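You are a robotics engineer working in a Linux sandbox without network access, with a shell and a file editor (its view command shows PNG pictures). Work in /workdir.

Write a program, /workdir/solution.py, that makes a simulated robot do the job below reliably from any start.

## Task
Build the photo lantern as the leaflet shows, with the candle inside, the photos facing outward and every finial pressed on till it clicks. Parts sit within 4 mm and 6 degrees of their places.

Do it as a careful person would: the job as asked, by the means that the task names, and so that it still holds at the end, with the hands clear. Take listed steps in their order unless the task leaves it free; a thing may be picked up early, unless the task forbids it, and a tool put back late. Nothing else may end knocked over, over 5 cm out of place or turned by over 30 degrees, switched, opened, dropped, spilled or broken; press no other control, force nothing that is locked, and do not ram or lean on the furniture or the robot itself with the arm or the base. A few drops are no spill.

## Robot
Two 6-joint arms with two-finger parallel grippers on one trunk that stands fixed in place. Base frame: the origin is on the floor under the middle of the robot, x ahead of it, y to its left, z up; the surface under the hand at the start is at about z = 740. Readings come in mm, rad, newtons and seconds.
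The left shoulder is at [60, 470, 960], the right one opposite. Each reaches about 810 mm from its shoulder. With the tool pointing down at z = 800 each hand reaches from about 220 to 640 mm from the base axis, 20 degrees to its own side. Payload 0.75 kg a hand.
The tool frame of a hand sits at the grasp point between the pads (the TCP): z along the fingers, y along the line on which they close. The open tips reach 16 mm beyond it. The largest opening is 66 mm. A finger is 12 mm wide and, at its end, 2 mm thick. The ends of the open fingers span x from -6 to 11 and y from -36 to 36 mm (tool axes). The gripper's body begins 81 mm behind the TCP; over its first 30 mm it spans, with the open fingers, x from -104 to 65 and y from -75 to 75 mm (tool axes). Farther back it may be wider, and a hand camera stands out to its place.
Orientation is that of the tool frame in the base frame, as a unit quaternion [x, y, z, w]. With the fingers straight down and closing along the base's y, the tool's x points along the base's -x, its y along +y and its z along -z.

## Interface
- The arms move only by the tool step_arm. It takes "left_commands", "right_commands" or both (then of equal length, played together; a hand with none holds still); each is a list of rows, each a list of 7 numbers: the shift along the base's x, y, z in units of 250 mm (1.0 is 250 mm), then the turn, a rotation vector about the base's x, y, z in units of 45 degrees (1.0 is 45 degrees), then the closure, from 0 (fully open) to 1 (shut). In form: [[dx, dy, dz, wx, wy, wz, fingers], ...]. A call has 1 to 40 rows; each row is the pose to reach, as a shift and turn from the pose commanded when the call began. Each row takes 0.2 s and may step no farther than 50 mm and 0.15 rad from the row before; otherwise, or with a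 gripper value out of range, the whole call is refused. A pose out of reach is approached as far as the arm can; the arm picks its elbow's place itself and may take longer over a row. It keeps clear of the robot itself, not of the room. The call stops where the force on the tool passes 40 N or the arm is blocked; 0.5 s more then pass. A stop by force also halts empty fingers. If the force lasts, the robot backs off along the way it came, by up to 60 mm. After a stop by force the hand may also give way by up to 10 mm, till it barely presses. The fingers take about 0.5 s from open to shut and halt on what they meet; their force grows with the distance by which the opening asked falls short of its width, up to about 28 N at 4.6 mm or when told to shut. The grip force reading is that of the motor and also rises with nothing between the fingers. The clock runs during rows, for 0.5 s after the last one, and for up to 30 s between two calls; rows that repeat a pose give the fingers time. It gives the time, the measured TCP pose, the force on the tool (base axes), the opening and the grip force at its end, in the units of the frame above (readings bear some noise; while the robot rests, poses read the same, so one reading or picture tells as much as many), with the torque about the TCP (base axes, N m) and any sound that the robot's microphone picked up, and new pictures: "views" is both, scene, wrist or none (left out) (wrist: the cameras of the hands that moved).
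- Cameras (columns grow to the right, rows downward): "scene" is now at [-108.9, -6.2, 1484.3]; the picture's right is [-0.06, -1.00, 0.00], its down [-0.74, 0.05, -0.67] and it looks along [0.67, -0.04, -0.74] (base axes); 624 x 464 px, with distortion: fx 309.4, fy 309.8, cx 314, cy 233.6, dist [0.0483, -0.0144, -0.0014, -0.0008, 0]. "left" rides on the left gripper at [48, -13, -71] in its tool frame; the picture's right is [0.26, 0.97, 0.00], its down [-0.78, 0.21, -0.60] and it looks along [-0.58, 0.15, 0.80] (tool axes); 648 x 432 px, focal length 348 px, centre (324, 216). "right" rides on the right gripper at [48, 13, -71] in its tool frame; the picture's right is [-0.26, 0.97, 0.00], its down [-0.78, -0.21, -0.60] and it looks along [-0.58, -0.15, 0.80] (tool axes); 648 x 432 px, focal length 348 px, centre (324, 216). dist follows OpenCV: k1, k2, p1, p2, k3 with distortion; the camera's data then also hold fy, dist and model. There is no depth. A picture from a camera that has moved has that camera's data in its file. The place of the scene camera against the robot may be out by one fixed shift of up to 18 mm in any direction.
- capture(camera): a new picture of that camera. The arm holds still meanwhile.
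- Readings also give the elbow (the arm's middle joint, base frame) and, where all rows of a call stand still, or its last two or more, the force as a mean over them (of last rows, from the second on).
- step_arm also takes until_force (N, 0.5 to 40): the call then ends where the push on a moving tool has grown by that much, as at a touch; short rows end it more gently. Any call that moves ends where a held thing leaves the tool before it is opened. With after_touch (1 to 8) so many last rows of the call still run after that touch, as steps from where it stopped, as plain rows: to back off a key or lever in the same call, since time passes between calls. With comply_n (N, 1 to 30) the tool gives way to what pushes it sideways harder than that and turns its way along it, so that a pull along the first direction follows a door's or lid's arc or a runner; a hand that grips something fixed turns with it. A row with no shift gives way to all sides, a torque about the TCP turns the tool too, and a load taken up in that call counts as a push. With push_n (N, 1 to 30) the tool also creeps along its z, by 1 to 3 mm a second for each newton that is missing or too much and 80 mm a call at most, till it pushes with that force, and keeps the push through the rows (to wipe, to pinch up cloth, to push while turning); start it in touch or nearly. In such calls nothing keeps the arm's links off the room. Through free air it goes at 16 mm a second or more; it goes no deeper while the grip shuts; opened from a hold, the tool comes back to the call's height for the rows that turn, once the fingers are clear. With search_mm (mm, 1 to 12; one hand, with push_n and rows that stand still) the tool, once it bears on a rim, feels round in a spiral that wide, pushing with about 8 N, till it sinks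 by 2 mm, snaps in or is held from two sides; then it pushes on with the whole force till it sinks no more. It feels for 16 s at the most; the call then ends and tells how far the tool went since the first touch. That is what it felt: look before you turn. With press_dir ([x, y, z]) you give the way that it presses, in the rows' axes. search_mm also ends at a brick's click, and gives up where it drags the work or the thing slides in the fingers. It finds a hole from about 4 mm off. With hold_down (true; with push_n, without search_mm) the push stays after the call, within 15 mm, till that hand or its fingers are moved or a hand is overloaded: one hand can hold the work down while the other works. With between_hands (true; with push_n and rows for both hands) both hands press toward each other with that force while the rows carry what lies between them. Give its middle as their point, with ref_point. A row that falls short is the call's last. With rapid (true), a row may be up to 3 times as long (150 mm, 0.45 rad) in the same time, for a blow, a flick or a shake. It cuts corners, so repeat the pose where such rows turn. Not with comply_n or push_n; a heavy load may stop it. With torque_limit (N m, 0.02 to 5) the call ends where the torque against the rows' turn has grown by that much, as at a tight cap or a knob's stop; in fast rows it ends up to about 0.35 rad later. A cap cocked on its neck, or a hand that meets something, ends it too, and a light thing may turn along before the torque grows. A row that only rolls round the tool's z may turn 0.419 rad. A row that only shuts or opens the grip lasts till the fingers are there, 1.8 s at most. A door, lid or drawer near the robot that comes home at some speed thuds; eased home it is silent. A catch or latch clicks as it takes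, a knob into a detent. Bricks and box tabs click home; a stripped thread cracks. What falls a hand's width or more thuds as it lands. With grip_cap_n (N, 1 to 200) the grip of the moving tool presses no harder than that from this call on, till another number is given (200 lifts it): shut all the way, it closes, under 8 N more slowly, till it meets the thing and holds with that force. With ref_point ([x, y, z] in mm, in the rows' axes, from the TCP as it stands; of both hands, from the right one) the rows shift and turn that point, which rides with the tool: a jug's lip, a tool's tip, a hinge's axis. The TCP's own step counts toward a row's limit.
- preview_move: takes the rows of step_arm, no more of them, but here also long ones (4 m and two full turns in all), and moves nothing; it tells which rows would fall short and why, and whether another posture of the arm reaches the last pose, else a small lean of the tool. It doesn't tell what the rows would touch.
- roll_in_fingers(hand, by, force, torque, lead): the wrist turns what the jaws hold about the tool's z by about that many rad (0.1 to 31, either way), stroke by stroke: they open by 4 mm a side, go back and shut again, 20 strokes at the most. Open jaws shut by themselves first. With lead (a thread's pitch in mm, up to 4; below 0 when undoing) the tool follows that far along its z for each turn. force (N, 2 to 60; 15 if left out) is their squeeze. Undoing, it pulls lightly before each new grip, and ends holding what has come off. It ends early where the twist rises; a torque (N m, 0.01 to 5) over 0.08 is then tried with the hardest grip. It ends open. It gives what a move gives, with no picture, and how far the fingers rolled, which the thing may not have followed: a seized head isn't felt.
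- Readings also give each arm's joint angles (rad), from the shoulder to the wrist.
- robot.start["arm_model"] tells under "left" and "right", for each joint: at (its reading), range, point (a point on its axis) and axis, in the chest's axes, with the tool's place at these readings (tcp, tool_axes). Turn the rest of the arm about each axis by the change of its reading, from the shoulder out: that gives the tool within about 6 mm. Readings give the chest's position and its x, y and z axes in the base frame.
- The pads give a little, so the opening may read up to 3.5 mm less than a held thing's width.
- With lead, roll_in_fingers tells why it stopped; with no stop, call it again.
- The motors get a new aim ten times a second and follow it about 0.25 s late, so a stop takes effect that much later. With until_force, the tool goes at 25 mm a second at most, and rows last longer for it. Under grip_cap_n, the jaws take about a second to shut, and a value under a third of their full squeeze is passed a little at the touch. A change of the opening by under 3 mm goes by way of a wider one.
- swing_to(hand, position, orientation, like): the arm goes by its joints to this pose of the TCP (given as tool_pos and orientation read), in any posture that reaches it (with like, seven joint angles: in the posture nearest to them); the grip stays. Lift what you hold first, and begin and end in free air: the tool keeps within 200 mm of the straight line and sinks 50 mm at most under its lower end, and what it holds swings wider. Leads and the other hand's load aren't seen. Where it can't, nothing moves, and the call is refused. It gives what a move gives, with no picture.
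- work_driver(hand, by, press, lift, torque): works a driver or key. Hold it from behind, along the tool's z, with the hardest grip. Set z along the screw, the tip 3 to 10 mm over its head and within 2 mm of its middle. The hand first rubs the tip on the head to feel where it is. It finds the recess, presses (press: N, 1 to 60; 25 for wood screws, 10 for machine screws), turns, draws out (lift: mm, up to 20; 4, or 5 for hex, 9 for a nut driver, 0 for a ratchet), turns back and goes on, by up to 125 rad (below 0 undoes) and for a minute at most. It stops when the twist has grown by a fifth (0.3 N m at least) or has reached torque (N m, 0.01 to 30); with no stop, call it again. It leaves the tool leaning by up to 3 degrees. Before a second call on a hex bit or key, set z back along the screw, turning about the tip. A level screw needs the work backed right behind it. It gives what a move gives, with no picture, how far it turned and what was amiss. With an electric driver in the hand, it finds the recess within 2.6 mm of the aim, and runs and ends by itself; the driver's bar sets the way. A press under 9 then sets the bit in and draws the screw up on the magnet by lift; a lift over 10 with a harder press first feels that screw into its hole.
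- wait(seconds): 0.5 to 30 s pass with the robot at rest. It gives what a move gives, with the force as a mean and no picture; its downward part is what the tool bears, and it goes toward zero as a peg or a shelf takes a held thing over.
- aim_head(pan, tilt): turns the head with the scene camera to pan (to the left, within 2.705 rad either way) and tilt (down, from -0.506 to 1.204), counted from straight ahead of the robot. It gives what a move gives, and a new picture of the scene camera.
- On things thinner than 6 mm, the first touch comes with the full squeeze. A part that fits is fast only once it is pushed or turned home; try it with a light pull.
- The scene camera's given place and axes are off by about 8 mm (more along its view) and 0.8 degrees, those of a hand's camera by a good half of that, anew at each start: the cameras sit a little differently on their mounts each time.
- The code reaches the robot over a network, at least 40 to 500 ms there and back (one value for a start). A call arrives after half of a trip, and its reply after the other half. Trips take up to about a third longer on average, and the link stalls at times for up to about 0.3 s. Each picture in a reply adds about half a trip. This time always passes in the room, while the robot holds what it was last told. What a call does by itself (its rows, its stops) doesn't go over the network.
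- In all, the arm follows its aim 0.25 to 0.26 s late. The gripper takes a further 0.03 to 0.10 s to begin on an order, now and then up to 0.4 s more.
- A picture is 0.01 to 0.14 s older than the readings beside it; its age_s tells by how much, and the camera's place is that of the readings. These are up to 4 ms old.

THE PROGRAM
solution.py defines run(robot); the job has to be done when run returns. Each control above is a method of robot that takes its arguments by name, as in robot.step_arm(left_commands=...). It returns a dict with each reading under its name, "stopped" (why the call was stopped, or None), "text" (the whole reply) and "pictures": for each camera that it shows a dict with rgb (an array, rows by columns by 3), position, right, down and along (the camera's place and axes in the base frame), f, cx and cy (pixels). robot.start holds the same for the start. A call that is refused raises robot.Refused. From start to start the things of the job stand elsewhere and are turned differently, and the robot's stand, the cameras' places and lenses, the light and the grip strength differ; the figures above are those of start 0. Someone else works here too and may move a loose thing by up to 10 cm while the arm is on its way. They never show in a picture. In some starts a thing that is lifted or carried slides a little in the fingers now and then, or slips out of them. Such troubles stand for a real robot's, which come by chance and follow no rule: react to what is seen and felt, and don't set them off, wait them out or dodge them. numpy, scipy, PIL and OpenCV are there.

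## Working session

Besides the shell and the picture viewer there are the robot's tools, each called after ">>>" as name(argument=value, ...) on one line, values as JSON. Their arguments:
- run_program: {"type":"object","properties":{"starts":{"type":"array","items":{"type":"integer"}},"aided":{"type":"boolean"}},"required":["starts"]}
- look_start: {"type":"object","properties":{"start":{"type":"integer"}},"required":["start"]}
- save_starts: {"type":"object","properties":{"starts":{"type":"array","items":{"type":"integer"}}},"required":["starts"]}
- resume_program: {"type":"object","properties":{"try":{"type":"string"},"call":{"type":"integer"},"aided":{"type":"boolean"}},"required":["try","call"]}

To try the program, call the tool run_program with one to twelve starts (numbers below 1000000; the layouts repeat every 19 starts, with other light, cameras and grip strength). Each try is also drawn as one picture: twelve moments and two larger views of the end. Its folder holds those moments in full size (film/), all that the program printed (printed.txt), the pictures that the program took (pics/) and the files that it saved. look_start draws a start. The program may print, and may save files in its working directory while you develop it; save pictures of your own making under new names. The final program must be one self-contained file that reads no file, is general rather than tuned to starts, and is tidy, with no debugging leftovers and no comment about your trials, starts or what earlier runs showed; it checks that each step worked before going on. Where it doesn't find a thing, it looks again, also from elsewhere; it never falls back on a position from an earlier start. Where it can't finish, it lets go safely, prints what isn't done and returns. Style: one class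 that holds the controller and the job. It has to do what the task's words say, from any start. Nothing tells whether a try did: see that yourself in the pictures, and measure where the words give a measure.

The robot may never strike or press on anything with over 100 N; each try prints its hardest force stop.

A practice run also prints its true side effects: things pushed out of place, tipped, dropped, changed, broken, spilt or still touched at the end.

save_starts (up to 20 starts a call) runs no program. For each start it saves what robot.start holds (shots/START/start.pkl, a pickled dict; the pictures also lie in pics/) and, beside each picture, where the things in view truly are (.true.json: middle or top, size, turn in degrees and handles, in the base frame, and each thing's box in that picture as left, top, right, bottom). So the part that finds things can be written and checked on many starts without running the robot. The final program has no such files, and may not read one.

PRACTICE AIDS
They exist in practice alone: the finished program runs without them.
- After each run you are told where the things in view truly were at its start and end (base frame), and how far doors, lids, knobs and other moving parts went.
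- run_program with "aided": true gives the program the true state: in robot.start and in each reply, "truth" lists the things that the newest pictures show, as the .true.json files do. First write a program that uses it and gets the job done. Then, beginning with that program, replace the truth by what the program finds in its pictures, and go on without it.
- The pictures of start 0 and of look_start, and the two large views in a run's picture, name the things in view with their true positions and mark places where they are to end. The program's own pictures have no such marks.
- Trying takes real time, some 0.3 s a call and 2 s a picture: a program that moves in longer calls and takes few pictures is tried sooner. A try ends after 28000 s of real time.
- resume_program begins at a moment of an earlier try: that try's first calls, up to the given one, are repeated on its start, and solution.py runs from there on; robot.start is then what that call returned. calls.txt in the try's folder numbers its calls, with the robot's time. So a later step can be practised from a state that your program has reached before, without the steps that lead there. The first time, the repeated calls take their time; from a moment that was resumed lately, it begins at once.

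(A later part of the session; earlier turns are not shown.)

```bash
cd /workdir && ls && cat mk.sh && wc -l src/* dev/trace.py && cat src/10_geometry* src/20_parts*
```

```text
__pycache__
dev
mk.sh
pics
runs
shots
solution.py
src
start0
tmp
#!/bin/bash
cd /workdir; cat src/*.py > solution.py; for f in "$@"; do cat dev/$f.py >> solution.py; done; python3 -m py_compile solution.py && wc -l solution.py
  155 src/10_geometry.py
  110 src/20_parts.py
  383 src/30_vision.py
  263 src/40_control.py
  179 src/50_looking.py
  250 src/60_job.py
   17 src/90_main.py
   66 dev/trace.py
 1423 total
"""Builds the photo lantern: pillars, candle, top, photo slides and finials, in the leaflet's order.

Lengths are in mm and angles in rad. A pose is a 4 x 4 matrix in the robot's base frame.
"""
from itertools import product
from types import SimpleNamespace

import cv2
import numpy as np
from scipy.optimize import least_squares
from scipy.spatial.transform import Rotation

DEG = np.pi / 180
SIXTH = np.pi / 3
UP = np.array([0.0, 0.0, 1.0])


# ---------------------------------------------------------------- poses

def shift(x, y=None, z=0.0):
    pose = np.eye(4)
    pose[:3, 3] = x if y is None else (x, y, z)
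    return pose


def turn(vector):
    pose = np.eye(4)
    pose[:3, :3] = cv2.Rodrigues(np.asarray(vector, float))[0]
    return pose


def turn_y(angle):
    c, s = np.cos(angle), np.sin(angle)
    return np.array([[c, 0, s, 0], [0, 1, 0, 0], [-s, 0, c, 0], [0, 0, 0, 1.0]])


def turn_z(angle):
    c, s = np.cos(angle), np.sin(angle)
    return np.array([[c, -s, 0, 0], [s, c, 0, 0], [0, 0, 1, 0], [0, 0, 0, 1.0]])


def inverse(pose):
    back = np.eye(4)
    back[:3, :3] = pose[:3, :3].T
    back[:3, 3] = -pose[:3, :3].T @ pose[:3, 3]
    return back


def carry(pose, points):
    return np.asarray(points, float) @ pose[:3, :3].T + pose[:3, 3]


def place(pose):
    return pose[:3, 3].copy()


def yaw(pose):
    return np.arctan2(pose[1, 0], pose[0, 0])


def lean(pose):
    return np.arccos(np.clip(pose[2, 2], -1, 1))


def nudged(pose, step):
    """The pose shifted by step[:3] and turned about its own origin by step[3:], in base axes."""
    moved = turn(step[3:]) @ pose
    moved[:3, 3] = pose[:3, 3] + step[:3]
    return moved


def gap(start, goal):
    """The step that nudges start into goal."""
    spin = Rotation.from_matrix(goal[:3, :3] @ start[:3, :3].T).as_rotvec()
    return np.r_[goal[:3, 3] - start[:3, 3], spin]


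def raised(pose, height):
    return shift(0, 0, height) @ pose


def levelled(pose, height=None):
    return shift(*pose[:2, 3], pose[2, 3] if height is None else height) @ turn_z(yaw(pose))


def wrap(angle, period=2 * np.pi):
    return (angle + period / 2) % period - period / 2


def level(angle):
    return np.array([np.cos(angle), np.sin(angle), 0.0])


def apart(a, b):
    """The horizontal distance between two points."""
    return np.hypot(a[0] - b[0], a[1] - b[1])


def pointing(point, heading, tilt, roll=0.0):
    """A tool pose whose fingers point down and, by tilt, toward heading; its camera trails."""
    return shift(point) @ turn_z(heading) @ turn_y(np.pi - tilt) @ turn_z(roll)


# ---------------------------------------------------------------- the arms

SIDE = {"left": 1, "right": -1}
UPPER_ARM, FOREARM, WRIST = np.hypot(60, 300), 300.0, 200.0
ELBOW_SET = np.arctan2(60, 300)
JOINT_LOW = np.array([-2.0, -1.5, 0.60, -2.9, 0.25, -2.9])
JOINT_HIGH = np.array([2.0, 1.2, 2.85, 2.9, 2.15, 2.9])
OPENING = 66.0


def shoulder(hand):
    return np.array([60.0, 470.0 * SIDE[hand], 960.0])


def bearing(hand, point):
    return np.arctan2(point[1] - shoulder(hand)[1], point[0] - shoulder(hand)[0])


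def forward(hand, q):
    """The tool's pose for six joint angles."""
    return (shift(shoulder(hand)) @ turn_z(q[0]) @ turn_y(q[1]) @ shift(60, 0, 300) @ turn_y(q[2])
            @ shift(0, 0, FOREARM) @ turn_z(q[3]) @ turn_y(q[4]) @ turn_z(q[5]) @ shift(0, 0, WRIST))


def backward(hand, pose):
    """The joint angles, elbow up, that come nearest to a tool pose."""
    wrist = pose[:3, 3] - WRIST * pose[:3, 2] - shoulder(hand)
    bend = np.arccos(np.clip((wrist @ wrist - UPPER_ARM ** 2 - FOREARM ** 2) / (2 * UPPER_ARM * FOREARM), -1, 1))
    rise = (np.arctan2(np.hypot(wrist[0], wrist[1]), wrist[2])
            - np.arctan2(FOREARM * np.sin(bend), UPPER_ARM + FOREARM * np.cos(bend)))
    waist = np.arctan2(wrist[1], wrist[0])
    m = (turn_z(waist) @ turn_y(rise + bend))[:3, :3].T @ pose[:3, :3]
    return np.array([waist, rise - ELBOW_SET, bend + ELBOW_SET, np.arctan2(m[1, 2], m[0, 2]),
                     np.arccos(np.clip(m[2, 2], -1, 1)), np.arctan2(m[2, 1], -m[2, 0])])


def sag(q):
    """By how much each joint's order must lead it: to bear the arm's weight, and to overcome its friction."""
    upper, fore = UPPER_ARM * np.sin(q[1] + ELBOW_SET) / FOREARM, np.sin(q[1] + q[2])
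    ahead, aside, _ = (turn_y(q[1] + q[2]) @ turn_z(q[3]) @ turn_y(q[4]))[:3, 2]
    weight = [0, -15.5 * upper - 12.2 * fore - 3.7 * ahead, -9.2 * fore, 7.3 * aside, -10 * ahead, 0]
    friction = [5.0, max(4.0, 10.7 + 9.2 * (upper + fore - 1.5)), 6.2, 0.6, 0.4, 5.6]
    return np.array(weight) / 1000, np.array(friction) / 1000


def camera_mount(hand):
    """The pose that a hand's camera is meant to have in the tool frame."""
    s = SIDE[hand]
    axes = np.array([[0.2559 * s, 0.9667, 0], [-0.7756, 0.2053 * s, -0.5969], [-0.577, 0.1528 * s, 0.8023]]).T
    mount = shift(48.05, -12.75 * s, -70.8)
    mount[:3, :3] = Rotation.from_matrix(axes).as_matrix()
    return mount


# ---------------------------------------------------------------- the parts, each with its origin under its middle

TABLE = 740.0
BASE_HEIGHT, TOP_HEIGHT, KNOB_HEIGHT, RACK_HEIGHT = 23.5, 6.0, 20.0, 25.0
HOLE_DEPTH, RECESS_DEPTH = 17.5, 5.0
PLATE_RADIUS, HOLE_CIRCLE, SLOT_LENGTH = 100.0, 82.0, 65.6
SLOT_CIRCLE = HOLE_CIRCLE * np.cos(SIXTH / 2)
PILLAR_SHOULDER, PILLAR_LENGTH, PILLAR_PITCH = 118.5, 133.0, 44.0
SLIDE_WIDTH, SLIDE_THICKNESS, SLIDE_BODY, SLIDE_LENGTH = 63.8, 2.9, 113.7, 127.0
TAB_WIDTH, TAB_THICKNESS = 43.4, 7.5
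CANDLE_RADIUS, CANDLE_BODY, CANDLE_LENGTH = 20.5, 48.0, 68.0
FINIAL_RADIUS, FINIAL_LENGTH = 9.0, 25.0


def lathe(profile, sides=32):
    """The corners of a convex solid of revolution, from (radius, height) pairs."""
    return np.array([r * level(2 * np.pi * k / sides) + z * UP for r, z in profile for k in range(sides)])


def block(length, width, low, high):
    return np.array(list(product((-length / 2, length / 2), (-width / 2, width / 2), (low, high))))


def plate_rims(height, hole_radius, slot_width, recess_radius=0.0):
    """Points on the edges of a plate's upper face, each with the direction in which the face ends."""
    rims = []
    for k in range(6):
        corner, out, along = level(k * SIXTH), level((k + 0.5) * SIXTH), level((k + 2) * SIXTH)
        rims += [(out * PLATE_RADIUS * np.cos(SIXTH / 2) + along * s, out) for s in np.linspace(-46, 46, 16)]
        rims += [(corner * HOLE_CIRCLE + level(a) * hole_radius, -level(a)) for a in np.arange(12) * SIXTH / 2]
        for side in (1, -1):
            rims += [(out * (SLOT_CIRCLE + side * slot_width / 2) + along * s, -side * out)
                     for s in np.linspace(-29, 29, 12)]
            rims += [(out * (SLOT_CIRCLE + s) + along * side * SLOT_LENGTH / 2, -side * along) for s in (-0.6, 0.6)]
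    if recess_radius:
        rims += [(level(a) * recess_radius, -level(a)) for a in np.arange(30) * SIXTH / 5]
    rims = np.array(rims)
    rims[:, 0, 2] = height
    return rims


def shape(colour, *solids, rims=None, symmetry=1):
    return SimpleNamespace(colour=colour, solids=solids, rims=rims, symmetry=symmetry)


def sunk(model, depth):
    """What shows of a part that stands so deep in a hole."""
    return shape(model.colour, *(np.maximum(corners, (-np.inf, -np.inf, depth)) for corners in model.solids))


BASE = shape("wood", lathe([(PLATE_RADIUS, 0), (PLATE_RADIUS, BASE_HEIGHT)], 6),
             rims=plate_rims(BASE_HEIGHT, 6.15, 6.0, 21.5), symmetry=6)
TOP = shape("wood", lathe([(PLATE_RADIUS, 0), (PLATE_RADIUS, TOP_HEIGHT)], 6),
            lathe([(22, TOP_HEIGHT), (22, TOP_HEIGHT + KNOB_HEIGHT)], 6),
            rims=plate_rims(TOP_HEIGHT, 4.25, 4.3), symmetry=6)
PILLAR = shape("brown", lathe([(4.8, 0), (5.7, 1), (5.7, PILLAR_SHOULDER)]),
               lathe([(3.4, PILLAR_SHOULDER), (3.4, PILLAR_LENGTH - 4), (1.2, PILLAR_LENGTH)], 16), symmetry=24)
CANDLE = shape("white", lathe([(CANDLE_RADIUS, 0), (CANDLE_RADIUS, CANDLE_BODY)], 48), symmetry=24)
FINIAL = shape("gold", lathe([(FINIAL_RADIUS, 0), (FINIAL_RADIUS, 12), (7.5, 17), (4.5, 22), (1, FINIAL_LENGTH)], 24),
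               symmetry=24)
SLIDES = {colour: shape(colour, block(SLIDE_WIDTH, SLIDE_THICKNESS, 0, SLIDE_BODY),
                        block(TAB_WIDTH, TAB_THICKNESS, SLIDE_BODY, SLIDE_LENGTH))
          for colour in ("blue", "orange", "green")}
ANY_SLIDE = shape("card", *SLIDES["blue"].solids)
PILLAR_RACK = shape("rack", block(260, 55, 0, RACK_HEIGHT))
SLIDE_RACK = shape("rack", block(270, 124, 0, RACK_HEIGHT))
PILLAR_PLACES = [shift((k - 2.5) * PILLAR_PITCH, 0, 6) for k in range(6)]
SLIDE_PLACES = [shift(x, y, 6) for y in (-38, 38) for x in (-90, 0, 90)]
LEAFLET = shape("white", *(np.array([(168 * t, y, 260 * t) for t in (k / 8, (k + 1) / 8) for y in (-215, 215)])
                           for k in range(8)))
PILLAR_SEATS = [shift(level(k * SIXTH) * HOLE_CIRCLE + (BASE_HEIGHT - HOLE_DEPTH) * UP) for k in range(6)]
CANDLE_SEAT = shift(0, 0, BASE_HEIGHT - RECESS_DEPTH)
TOP_SEAT = shift(0, 0, BASE_HEIGHT - HOLE_DEPTH + PILLAR_SHOULDER)
FINIAL_SEATS = [TOP_SEAT @ shift(level(k * SIXTH) * HOLE_CIRCLE + TOP_HEIGHT * UP) for k in range(6)]
SLIDE_SEATS = [TOP_SEAT @ turn_z((k + 2) * SIXTH) @ shift(0, -SLOT_CIRCLE, TOP_HEIGHT - SLIDE_BODY) for k in range(6)]
SLIDE_ORDER = ("blue", "orange", "green") * 2


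# ---------------------------------------------------------------- the hand, in its tool frame

FINGER_SECTIONS = ((16.3, (-1.6, 8.0), (0.0, 2.5)), (-40.0, (-21.8, 18.7), (5.5, 29.0)))
PAD_MIDDLE = 2.5


def finger(opening, side, depths=(16.3, -55.0), steps=2):
    """Points on one finger, in sections across it."""
    (z0, *tip), (z1, *root) = FINGER_SECTIONS
    points = []
    for z in depths:
        xs, ys = np.array(tip) + (np.array(root) - tip) * (max(z, -60) - z0) / (z1 - z0)
        points += [(x, side * (y + opening / 2), z) for x in np.linspace(*xs, steps) for y in np.linspace(*ys, steps)]
    return np.array(points)


def filled(xs, ys, zs, step=7.0):
    """Points on the faces of a box."""
    points = np.array(list(product(*(np.linspace(a, b, int((b - a) / step) + 2) for a, b in (xs, ys, zs)))))
    return points[((points == points.min(0)) | (points == points.max(0))).any(1)]


def hand_points(hand, opening):
    """Points on the fingers, the camera and the body of a hand; all but the fingers with room to spare."""
    camera_y = -15 * SIDE[hand]
    return np.concatenate([finger(opening, side, np.r_[16.3:-30:-4, -36:-80:-8], 4) for side in (1, -1)]
                          + [filled((40, 70), (camera_y - 15, camera_y + 15), (-95, -64)),
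                             filled((-24, 24), (-79, 79), (-111, -77), 9),
                             filled((-108, -50), (-26, 26), (-135, -96), 9),
                             lathe([(50, z) for z in np.arange(-120, -260, -12)], 30)])
```

```bash
cd /workdir && cat src/30_vision*
```

```text
# ---------------------------------------------------------------- seeing

MAT_TINT = np.array([-0.39, 0.0, -0.20])
RED, BLUE, LIGHT, WARM = (1, 0, 0), (0, 1, 0), (0, 0, 1), (1, 0.3, 0)
COLOURS = {  # ramps (measure, its value for "not at all", its value for "fully"), all of which must hold
    "mat": [(RED, -0.15, -0.28), (BLUE, -0.45, -0.33), (BLUE, 0.1, -0.03)],
    "wood": [(RED, 0.0, 0.07), (RED, 0.3, 0.21), (BLUE, -0.1, -0.19), (BLUE, -0.62, -0.5), (LIGHT, 0.1, 0.45)],
    "rack": [(RED, 0.12, 0.2), (RED, 0.45, 0.35), (BLUE, -0.66, -0.54), (LIGHT, -0.6, -0.3), (LIGHT, 0.65, 0.4)],
    "brown": [(RED, 0.02, 0.24), (BLUE, -0.8, -0.62), (LIGHT, 0.6, -0.5)],
    "white": [(RED, -0.16, -0.05), (RED, 0.13, 0.06), (BLUE, -0.33, -0.22), (BLUE, 0.1, 0.03), (LIGHT, 0.0, 0.5)],
    "gold": [(RED, -0.1, 0.08), (WARM, 0.2, 0.08), (BLUE, -0.42, -0.75)],
    "blue": [(RED, -0.1, -0.3), (BLUE, 0.05, 0.35)],
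    "orange": [(RED, 0.25, 0.42), (BLUE, -0.42, -0.65)],
    "green": [(RED, -0.25, -0.42), (BLUE, -0.28, -0.5)],
}


def given_pose(picture):
    pose = shift(picture["position"])
    axes = np.stack([picture["right"], picture["down"], picture["along"]], 1)
    pose[:3, :3] = Rotation.from_matrix(axes).as_matrix()
    return pose


def make_view(picture, pose=None):
    """A picture made ready for measuring: free of distortion and with its colours told against the mat's."""
    rgb = np.asarray(picture["rgb"], np.float32)
    f, centre = picture["f"], np.array([picture["cx"], picture["cy"]], float) - 0.5
    if picture.get("dist") is not None:
        given = np.array([[f, 0, centre[0]], [0, picture.get("fy", f), centre[1]], [0, 0, 1]])
        square = np.array([[f, 0, centre[0]], [0, f, centre[1]], [0, 0, 1]])
        rgb = cv2.undistort(rgb, given, np.asarray(picture["dist"], float), None, square)
    pose = given_pose(picture) if pose is None else pose
    logs = np.log(cv2.GaussianBlur(rgb, (0, 0), 0.6) + 2)
    mat = (2 * logs[..., 1] - logs[..., 0] - logs[..., 2] > 0.35) & (logs[..., 1] > logs[..., 0] + 0.15) & (rgb[..., 1] > 30)
    logs -= np.median(logs[mat], 0) if mat.sum() > 3000 else np.log(95) + MAT_TINT
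    logs += MAT_TINT.astype(np.float32)
    return SimpleNamespace(rgb=rgb, f=f, centre=centre, pose=pose, maps={}, hidden=np.zeros(rgb.shape[:2], np.uint8),
                           red=logs[..., 0] - logs[..., 1], blue=logs[..., 2] - logs[..., 1], light=logs[..., 1])


def likeness(view, colour):
    """How much each pixel looks like a colour, from 0 to 1."""
    if colour == "card":
        return np.maximum.reduce([likeness(view, name) for name in SLIDES])
    if colour not in view.maps:
        result = np.ones(view.light.shape, np.float32)
        for (to_red, to_blue, to_light), none, full in COLOURS[colour]:
            value = to_red * view.red + to_blue * view.blue + to_light * view.light
            result = np.minimum(result, np.clip((value - none) / (full - none), 0, 1))
        view.maps[colour] = result.astype(np.float32)
    return view.maps[colour]


def project(view, points):
    local = carry(inverse(view.pose), points)
    return local[..., :2] / np.maximum(local[..., 2:], 1.0) * view.f + view.centre


def on_plane(view, pixels, height):
    """The points at a height that show in these pixels."""
    pixels = np.asarray(pixels, float)
    rays = np.concatenate([(pixels - view.centre) / view.f, np.ones_like(pixels[..., :1])], -1) @ view.pose[:3, :3].T
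    return place(view.pose) + rays * ((height - view.pose[2, 3]) / np.minimum(rays[..., 2:], -1e-3))


def sample(image, pixels, outside=np.nan):
    flat = np.asarray(pixels, np.float32).reshape(-1, 2)
    padded = np.resize(flat, (-(-len(flat) // 1024), 1024, 2))
    values = cv2.remap(image, padded, None, cv2.INTER_LINEAR, borderValue=(outside,) * 4)
    return values.reshape((-1,) + image.shape[2:])[:len(flat)].reshape(np.shape(pixels)[:-1] + image.shape[2:])


def cover(view, solids, margin=2):
    """The pixels that the hand's own fingers or these convex solids hide."""
    mask = view.hidden.copy()
    for corners in solids:
        corners = corners[carry(inverse(view.pose), corners)[:, 2] > 5]
        if len(corners) > 2:
            hull = cv2.convexHull(np.round(np.clip(project(view, corners), -5e3, 5e3)).astype(np.int32))
            cv2.fillConvexPoly(mask, hull, 1)
    return cv2.dilate(mask, np.ones((2 * margin + 1,) * 2, np.uint8))


def solids_of(model, pose):
    return [carry(pose, corners) for corners in model.solids]


def outline(view, model, pose):
    """Points of a part (in its own frame) that lie on edges in the picture, and the outward normals there."""
    if model.rims is not None:
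        points, out = model.rims[:, 0], model.rims[:, 1]
        here = project(view, carry(pose, points))
        along = project(view, carry(pose, points + 0.1 * np.cross(out, UP))) - here
        normals = along[:, ::-1] * [1, -1] / (np.linalg.norm(along, axis=1, keepdims=True) + 1e-9)
        return points, normals * np.sign(((project(view, carry(pose, points + 0.1 * out)) - here) * normals).sum(1))[:, None]
    pixels = [project(view, corners).astype(np.float32) for corners in solids_of(model, pose)]
    hulls = [cv2.convexHull(p, returnPoints=False)[:, 0] for p in pixels]
    points, normals = [], []
    for k, (corners, hull) in enumerate(zip(model.solids, hulls)):
        start, end = pixels[k][hull], pixels[k][np.roll(hull, -1)]
        lengths = np.linalg.norm(end - start, axis=1) + 1e-9
        ends = np.cumsum(lengths)
        count = int(np.clip(ends[-1] / 3, 16, 220))
        stations = (np.arange(count) + 0.5) / count * ends[-1]
        edge = np.searchsorted(ends, stations)
        share = 1 - (ends[edge] - stations) / lengths[edge]
        depth = np.maximum(carry(inverse(view.pose) @ pose, corners)[:, 2], 1.0)
        near, far = hull[edge], np.roll(hull, -1)[edge]
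        at = start[edge] + share[:, None] * (end - start)[edge]
        share = share * depth[near] / (share * depth[near] + (1 - share) * depth[far])
        normal = ((end - start) / lengths[:, None])[edge][:, ::-1] * [1, -1]
        normal *= np.sign(((at - pixels[k].mean(0)) * normal).sum(1))[:, None]
        free = np.ones(count, bool)
        for other in set(range(len(hulls))) - {k}:
            free &= [cv2.pointPolygonTest(pixels[other][hulls[other]], tuple(map(float, p)), True) < -1.5 for p in at]
        points.append((corners[near] + share[:, None] * (corners[far] - corners[near]))[free])
        normals.append(normal[free])
    return np.concatenate(points), np.concatenate(normals)


def find_edges(view, model, pixels, normals, reach):
    """How far along each normal the part's colour ends, and whether it does so there."""
    offsets = np.arange(-reach - 2.5, reach + 2.6, 0.5)
    spots = pixels[:, None] + normals[:, None] * offsets[:, None]
    like = sample(view.light * 1.6 if model.rims is not None else likeness(view, model.colour), spots)
    rgb = sample(view.rgb, spots)
    n = len(offsets) - 10
    drop = sum(like[:, k:k + n] - like[:, 10 - k:10 - k + n] for k in (1, 2, 3)) / 3
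    slope = np.linalg.norm(rgb[:, 2:] - rgb[:, :-2], axis=2)
    slope = np.nan_to_num(slope + np.roll(slope, 1, 1) / 2 + np.roll(slope, -1, 1) / 2) / 2
    score = np.nan_to_num(np.clip(drop, 0, 1)) * np.sqrt(slope[:, 4:-4]) * np.exp(-0.5 * (offsets[5:-5] / (reach + 1)) ** 2)
    rows, best = np.arange(len(pixels)), score.argmax(1)
    peak = best + 4 + np.stack([slope[rows, best + 4 + k] for k in range(-2, 3)], 1).argmax(1) - 2
    a, b, c = slope[rows, peak - 1], slope[rows, peak], slope[rows, peak + 1]
    found = offsets[peak + 1] + 0.5 * np.clip(0.5 * (a - c) / np.minimum(a - 2 * b + c, -1e-6), -1, 1)
    return found, (np.nan_to_num(drop[rows, best]) > 0.2) & (b > 3)


def spread(shifts, turns, axes=None, lever=(0, 0, 0)):
    """A pose's covariance from its doubt along and about three axes that meet a lever's length before its origin."""
    frame = np.kron(np.eye(2), np.eye(3) if axes is None else axes[:3, :3])
    frame[:3, 3:] = np.cross(frame[3:, 3:].T, lever).T
    return frame @ np.diag(np.r_[np.broadcast_to(shifts, 3), np.broadcast_to(turns, 3) * DEG] ** 2) @ frame.T


def fit(view, model, guess, doubt, hidden=None, start=None, reaches=(8, 5, 3, 2, 1.5, 1.5)):
    """Moves a part's edges onto those in the picture, weighed against a guess and its covariance."""
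    pose, prior = (guess if start is None else start), np.linalg.inv(doubt)
    hidden = cover(view, []) if hidden is None else hidden
    result = SimpleNamespace(pose=pose, doubt=doubt, share=0.0, count=0, seen=0)
    for reach in reaches:
        points, normals = outline(view, model, pose)
        pixels = project(view, carry(pose, points))
        shown = (sample(hidden, pixels, 1) == 0) & (sample(hidden, pixels + 3 * normals, 1) == 0)
        if shown.sum() < 8:
            return result
        points, normals, pixels = points[shown], normals[shown], pixels[shown]
        offsets, good = find_edges(view, model, pixels, normals, reach)
        targets = pixels + normals * offsets[:, None]
        scale = max(0.45, reach / 4)
        for _ in range(4):
            world = carry(pose, points)
            local = carry(inverse(view.pose), world)
            misses = ((targets - project(view, world)) * normals).sum(1)
            slopes = np.c_[normals, -(normals * local[:, :2]).sum(1) / local[:, 2]] * (view.f / local[:, 2:]) @ view.pose[:3, :3].T
            jacobian = np.c_[slopes, np.cross(world - place(pose), slopes)]
            weights = good / (1 + (misses / scale) ** 2) ** 2 / scale ** 2 * min(1.0, 80 / len(points))
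            information = jacobian.T @ (jacobian * weights[:, None]) + prior
            pose = nudged(pose, np.linalg.solve(information, jacobian.T @ (weights * misses) + prior @ gap(pose, guess)))
        agree = good & (np.abs(misses) < 1.0)
        result = SimpleNamespace(pose=pose, doubt=np.linalg.inv(information), share=agree.mean(), count=int(agree.sum()),
                                 seen=len(points), pixels=targets, agree=agree, misses=misses, points=points)
    return result


def poses_around(pose, span, step, turns=(0.0,), lifts=(0.0,)):
    """Poses on a level grid round a pose, each also turned about the upright and lifted."""
    line = np.arange(-np.floor(span / step), np.floor(span / step) + 1) * step
    spots = np.array([(x, y, z) for x in line for y in line for z in lifts if np.hypot(x, y) <= span + 1e-6])
    return poses_at(place(pose) + spots, [turn_z(angle) @ pose for angle in turns])


def poses_at(spots, attitudes):
    poses = np.tile(np.array(attitudes), (len(spots), 1, 1))
    poses[:, :3, 3] = np.repeat(spots, len(attitudes), axis=0)
    return poses


def match(view, group, poses, hidden=None, depth=2.5):
    """Scores poses of a group of (model, pose in the group) by the colours just in and outside their outlines."""
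    hidden = cover(view, []) if hidden is None else hidden
    usual, scores = poses[len(poses) // 2], np.zeros(len(poses))
    for model, local in group:
        points, normals = outline(view, model, usual @ local)
        if model.rims is not None:
            rim = np.linalg.norm(points[:, :2], axis=1) > 80
            rim &= (points * model.rims[:, 1]).sum(1) > 86
            points, normals = points[rim], normals[rim]
        keep = slice(None, None, max(1, len(points) * len(group) // 100))
        world, normals = carry(usual @ local, points[keep]), normals[keep]
        across = normals @ view.pose[:3, :2].T * carry(inverse(view.pose), world)[:, 2:] * depth / view.f
        like = cv2.GaussianBlur(likeness(view, model.colour), (0, 0), depth / 2)
        like[hidden > 0] = np.nan
        inner, outer = (sample(like, project(view, carry(inverse(usual), world + side * across)
                                             @ poses[:, :3, :3].transpose(0, 2, 1) + poses[:, None, :3, 3]))
                        for side in (-1, 1))
        scores += np.nan_to_num(inner - outer).mean(1) / len(group)
    return scores


def best_match(view, group, poses, hidden=None, depth=2.5):
    scores = match(view, group, poses, hidden, depth)
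    return poses[scores.argmax()], scores.max()


def alone(model):
    return [(model, np.eye(4))]


def mat_outline(view):
    """The corners of the mat on the table."""
    mask = cv2.morphologyEx((likeness(view, "mat") > 0.5).astype(np.uint8), cv2.MORPH_OPEN, np.ones((3, 3)))
    _, labels, stats, _ = cv2.connectedComponentsWithStats(mask)
    rows, columns = np.nonzero(labels == 1 + stats[1:, cv2.CC_STAT_AREA].argmax())
    return on_plane(view, cv2.convexHull(np.c_[columns, rows].astype(np.int32))[:, 0], TABLE)


def inside(corners, point):
    """How far a point lies inside a level polygon; below 0 outside."""
    return cv2.pointPolygonTest(corners[:, :2].astype(np.float32), (float(point[0]), float(point[1])), True)


def candidates(view, mat, group, turns, count, spacing, hidden=None):
    """The best poses, with their scores, of a group that stands somewhere on the mat."""
    model, local = group[0]
    spots = np.array([(x, y, TABLE) for x in np.arange(mat[:, 0].min(), 850, 7.0) for y in np.arange(-750, 750, 7.0)])
    like = cv2.dilate(likeness(view, model.colour), np.ones((7 if len(group) == 1 else 25,) * 2))
    middle = local[2, 3] + model.solids[0][:, 2].mean()
    spots = spots[sample(like, project(view, spots + middle * UP), 0) > 0.5]
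    spots = [spot for spot in spots if inside(mat, spot) > 0]
    if not spots:
        return []
    poses = poses_at(spots, [turn_z(angle) for angle in turns])
    scores, found = match(view, group, poses, hidden, 1.2), []
    while len(found) < count + 1 and scores.max() > 0:
        top = poses[scores.argmax()]
        spins = np.linspace(-4, 4, 9) * DEG if len(turns) > 1 else (0.0,)
        found.append(best_match(view, group, poses_around(top, 8, 2, spins), hidden, 1.2))
        scores[np.linalg.norm(poses[:, :3, 3] - place(top), axis=1) < spacing] = 0
    return sorted(found, key=lambda entry: -entry[1])[:count]


def find_plate(view, model, guess, doubt, hidden=None):
    """Fits a plate whose place is known to within a covariance."""
    sigma = np.sqrt(np.diag(doubt))
    if sigma[0] <= 3:
        return fit(view, model, guess, doubt, hidden, None, (6, 4, 2, 1.5, 1.5))
    turns = np.arange(-1, 1.01, 1 / 3) * min(3 * sigma[5], 27 * DEG)
    fits = []
    for lift in (0.0, 15.0, -15.0, 30.0, -30.0)[:5 if sigma[2] > 5 else 1]:
        start = best_match(view, alone(model), poses_around(guess, 3 * sigma[0], 6, turns, [lift]), hidden, 7)[0]
        start = best_match(view, alone(model), poses_around(start, 6, 2, np.arange(-6, 7, 1.5) * DEG), hidden, 4)[0]
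        fits.append(fit(view, model, guess, doubt, hidden, start, (16, 12, 8, 5, 3, 2, 1.5, 1.5)))
        if fits[-1].share > 0.7:
            break
    return max(fits, key=lambda found: found.share)


def is_thick(view, pose):
    """How little mat shows where the near side of a plate as thick as the base would be."""
    side = carry(pose, lathe([(PLATE_RADIUS, 7)], 6))
    side = np.concatenate([side * t + np.roll(side, 1, 0) * (1 - t) for t in (0.25, 0.5, 0.75)])
    near = np.argsort(np.linalg.norm(side - place(view.pose), axis=1))[:6]
    return 1 - np.nanmean(sample(likeness(view, "mat"), project(view, side[near])))


# ---------------------------------------------------------------- how the arms truly stand

# An arm's errors: six joint offsets, a shift of its foot, and a shift and a turn of its camera.
ERROR_SPREAD = np.r_[np.array([1.2, 0.5, 0.5, 3.0, 3.0, 3.0]) * DEG, 6, 6, 6, 4, 4, 4, np.full(3, 0.45 * DEG)]
MOUNTS = {hand: camera_mount(hand) for hand in SIDE}


def true_tool(hand, joints, errors):
    return shift(errors[6:9]) @ forward(hand, joints + errors[:6])


def true_mount(hand, errors):
    return nudged(MOUNTS[hand], errors[9:])


def calibrate(sightings, errors):
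    """The errors of both arms that explain sightings of level plates; those of one spot show the same pose."""
    spots = list(dict.fromkeys(s.spot for s in sightings))
    firsts = [next(s for s in sightings if s.spot == spot) for spot in spots]
    seen = [true_tool(s.hand, s.joints, errors[s.hand]) @ true_mount(s.hand, errors[s.hand]) @ s.plate for s in firsts]
    whiten = [np.linalg.cholesky(np.linalg.inv(s.doubt + spread([0.15, 0.15, 0.2], 0.07))).T for s in sightings]

    def unpack(x):
        return dict(zip(SIDE, x[:30].reshape(2, 15) * ERROR_SPREAD))

    def misfit(x):
        trial, rows = unpack(x), [x[:30]]
        mounts = {hand: true_mount(hand, trial[hand]) for hand in SIDE}
        for s, weight in zip(sightings, whiten):
            at = x[30 + 3 * spots.index(s.spot):][:3]
            plate = true_tool(s.hand, s.joints, trial[s.hand]) @ mounts[s.hand] @ s.plate
            rows.append(weight @ np.r_[place(plate) - (at[0], at[1], s.height), -plate[1, 2], plate[0, 2],
                                       wrap(yaw(plate) - at[2] * DEG, SIXTH)])
        return np.concatenate(rows)

    start = np.concatenate([errors[hand] / ERROR_SPREAD for hand in SIDE] + [(*p[:2, 3], yaw(p) / DEG) for p in seen])
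    solved = least_squares(misfit, start, loss="soft_l1", f_scale=2.0, max_nfev=25)
    return unpack(solved.x), solved.fun[30:].reshape(-1, 6)


def tool_of(arm, joints=None):
    """Where an arm's tool truly is."""
    return true_tool(arm.name, arm.joints if joints is None else joints, arm.errors)


def joints_for(arm, pose):
    return backward(arm.name, shift(-arm.errors[6:9]) @ pose) - arm.errors[:6]


def reachable(arm, joints):
    """Whether the joints are within their ranges and the wrist is off the robot's body."""
    wrist = carry(forward(arm.name, joints), (0, 0, -WRIST))
    return (joints > JOINT_LOW).all() and (joints < JOINT_HIGH).all() and (wrist[0] > 215 or wrist[2] > 1040)


def straight(arm, start, goal, pace=25.0):
    """The joint angles along a straight line between two poses, pulled in where it leaves the reach."""
    step = gap(start, goal)
    count = int(np.ceil(max(np.linalg.norm(step[:3]) / pace, np.linalg.norm(step[3:]) / pace * 330, 1e-3)))
    path = []
    for share in np.arange(count + 1) / count:
        pose = nudged(start, step * share)
        while (joints := joints_for(arm, pose))[2] < 0.45:
            pose = shift(-2 * level(joints[0])) @ pose
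        path.append(joints)
    return path


def paced(arm, path):
    """A path cut into rows that are short enough, ending slowly so that the joints stop where they should."""
    rows = [path[0]]
    for start, end in zip(path, path[1:]):
        step = gap(forward(arm.name, start), forward(arm.name, end))
        count = int(np.ceil(max(np.linalg.norm(step[:3]) / 28, np.linalg.norm(step[3:]) / 0.08, np.abs(end - start).max() / 0.08)))
        rows += [start + (end - start) * k / count for k in range(1, count + 1)]
    last, before = rows[-1], rows[max(len(rows) - 2, 0)]
    return rows[1:-1] + [last + (before - last) * share for share in (0.4, 0.2, 0.08, 0.02, 0.0)]


# ---------------------------------------------------------------- keeping clear

CELL, GROUND_CORNER, GROUND_SIZE = 2.0, np.array([100.0, -900.0]), (900, 450)


def height_map(solids, margin):
    """The height of the highest solid within a margin of each spot on the table."""
    heights = np.full(GROUND_SIZE, TABLE, np.float32)
    for corners in sorted(solids, key=lambda corners: corners[:, 2].max()):
        cells = np.round((corners[:, :2] - GROUND_CORNER) / CELL).astype(np.int32)
        cv2.fillConvexPoly(heights, cv2.convexHull(cells), float(corners[:, 2].max()))
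    return cv2.dilate(heights, cv2.getStructuringElement(cv2.MORPH_ELLIPSE, (2 * int(margin / CELL) + 1,) * 2))


def headroom(heights, points):
    """How far the lowest of some points is above a height map."""
    x, y = np.clip(np.round((points[:, :2] - GROUND_CORNER) / CELL).astype(int), 0, np.array(GROUND_SIZE[::-1]) - 1).T
    return (points[:, 2] - heights[y, x]).min()


def bulk(model):
    """Points on a cylinder round a part."""
    corners = np.concatenate(model.solids)
    radius = np.hypot(corners[:, 0], corners[:, 1]).max()
    return lathe([(radius * 0.4, 0), (radius * 0.7, 0), (radius, 0), (radius, corners[:, 2].max())], 24)
```

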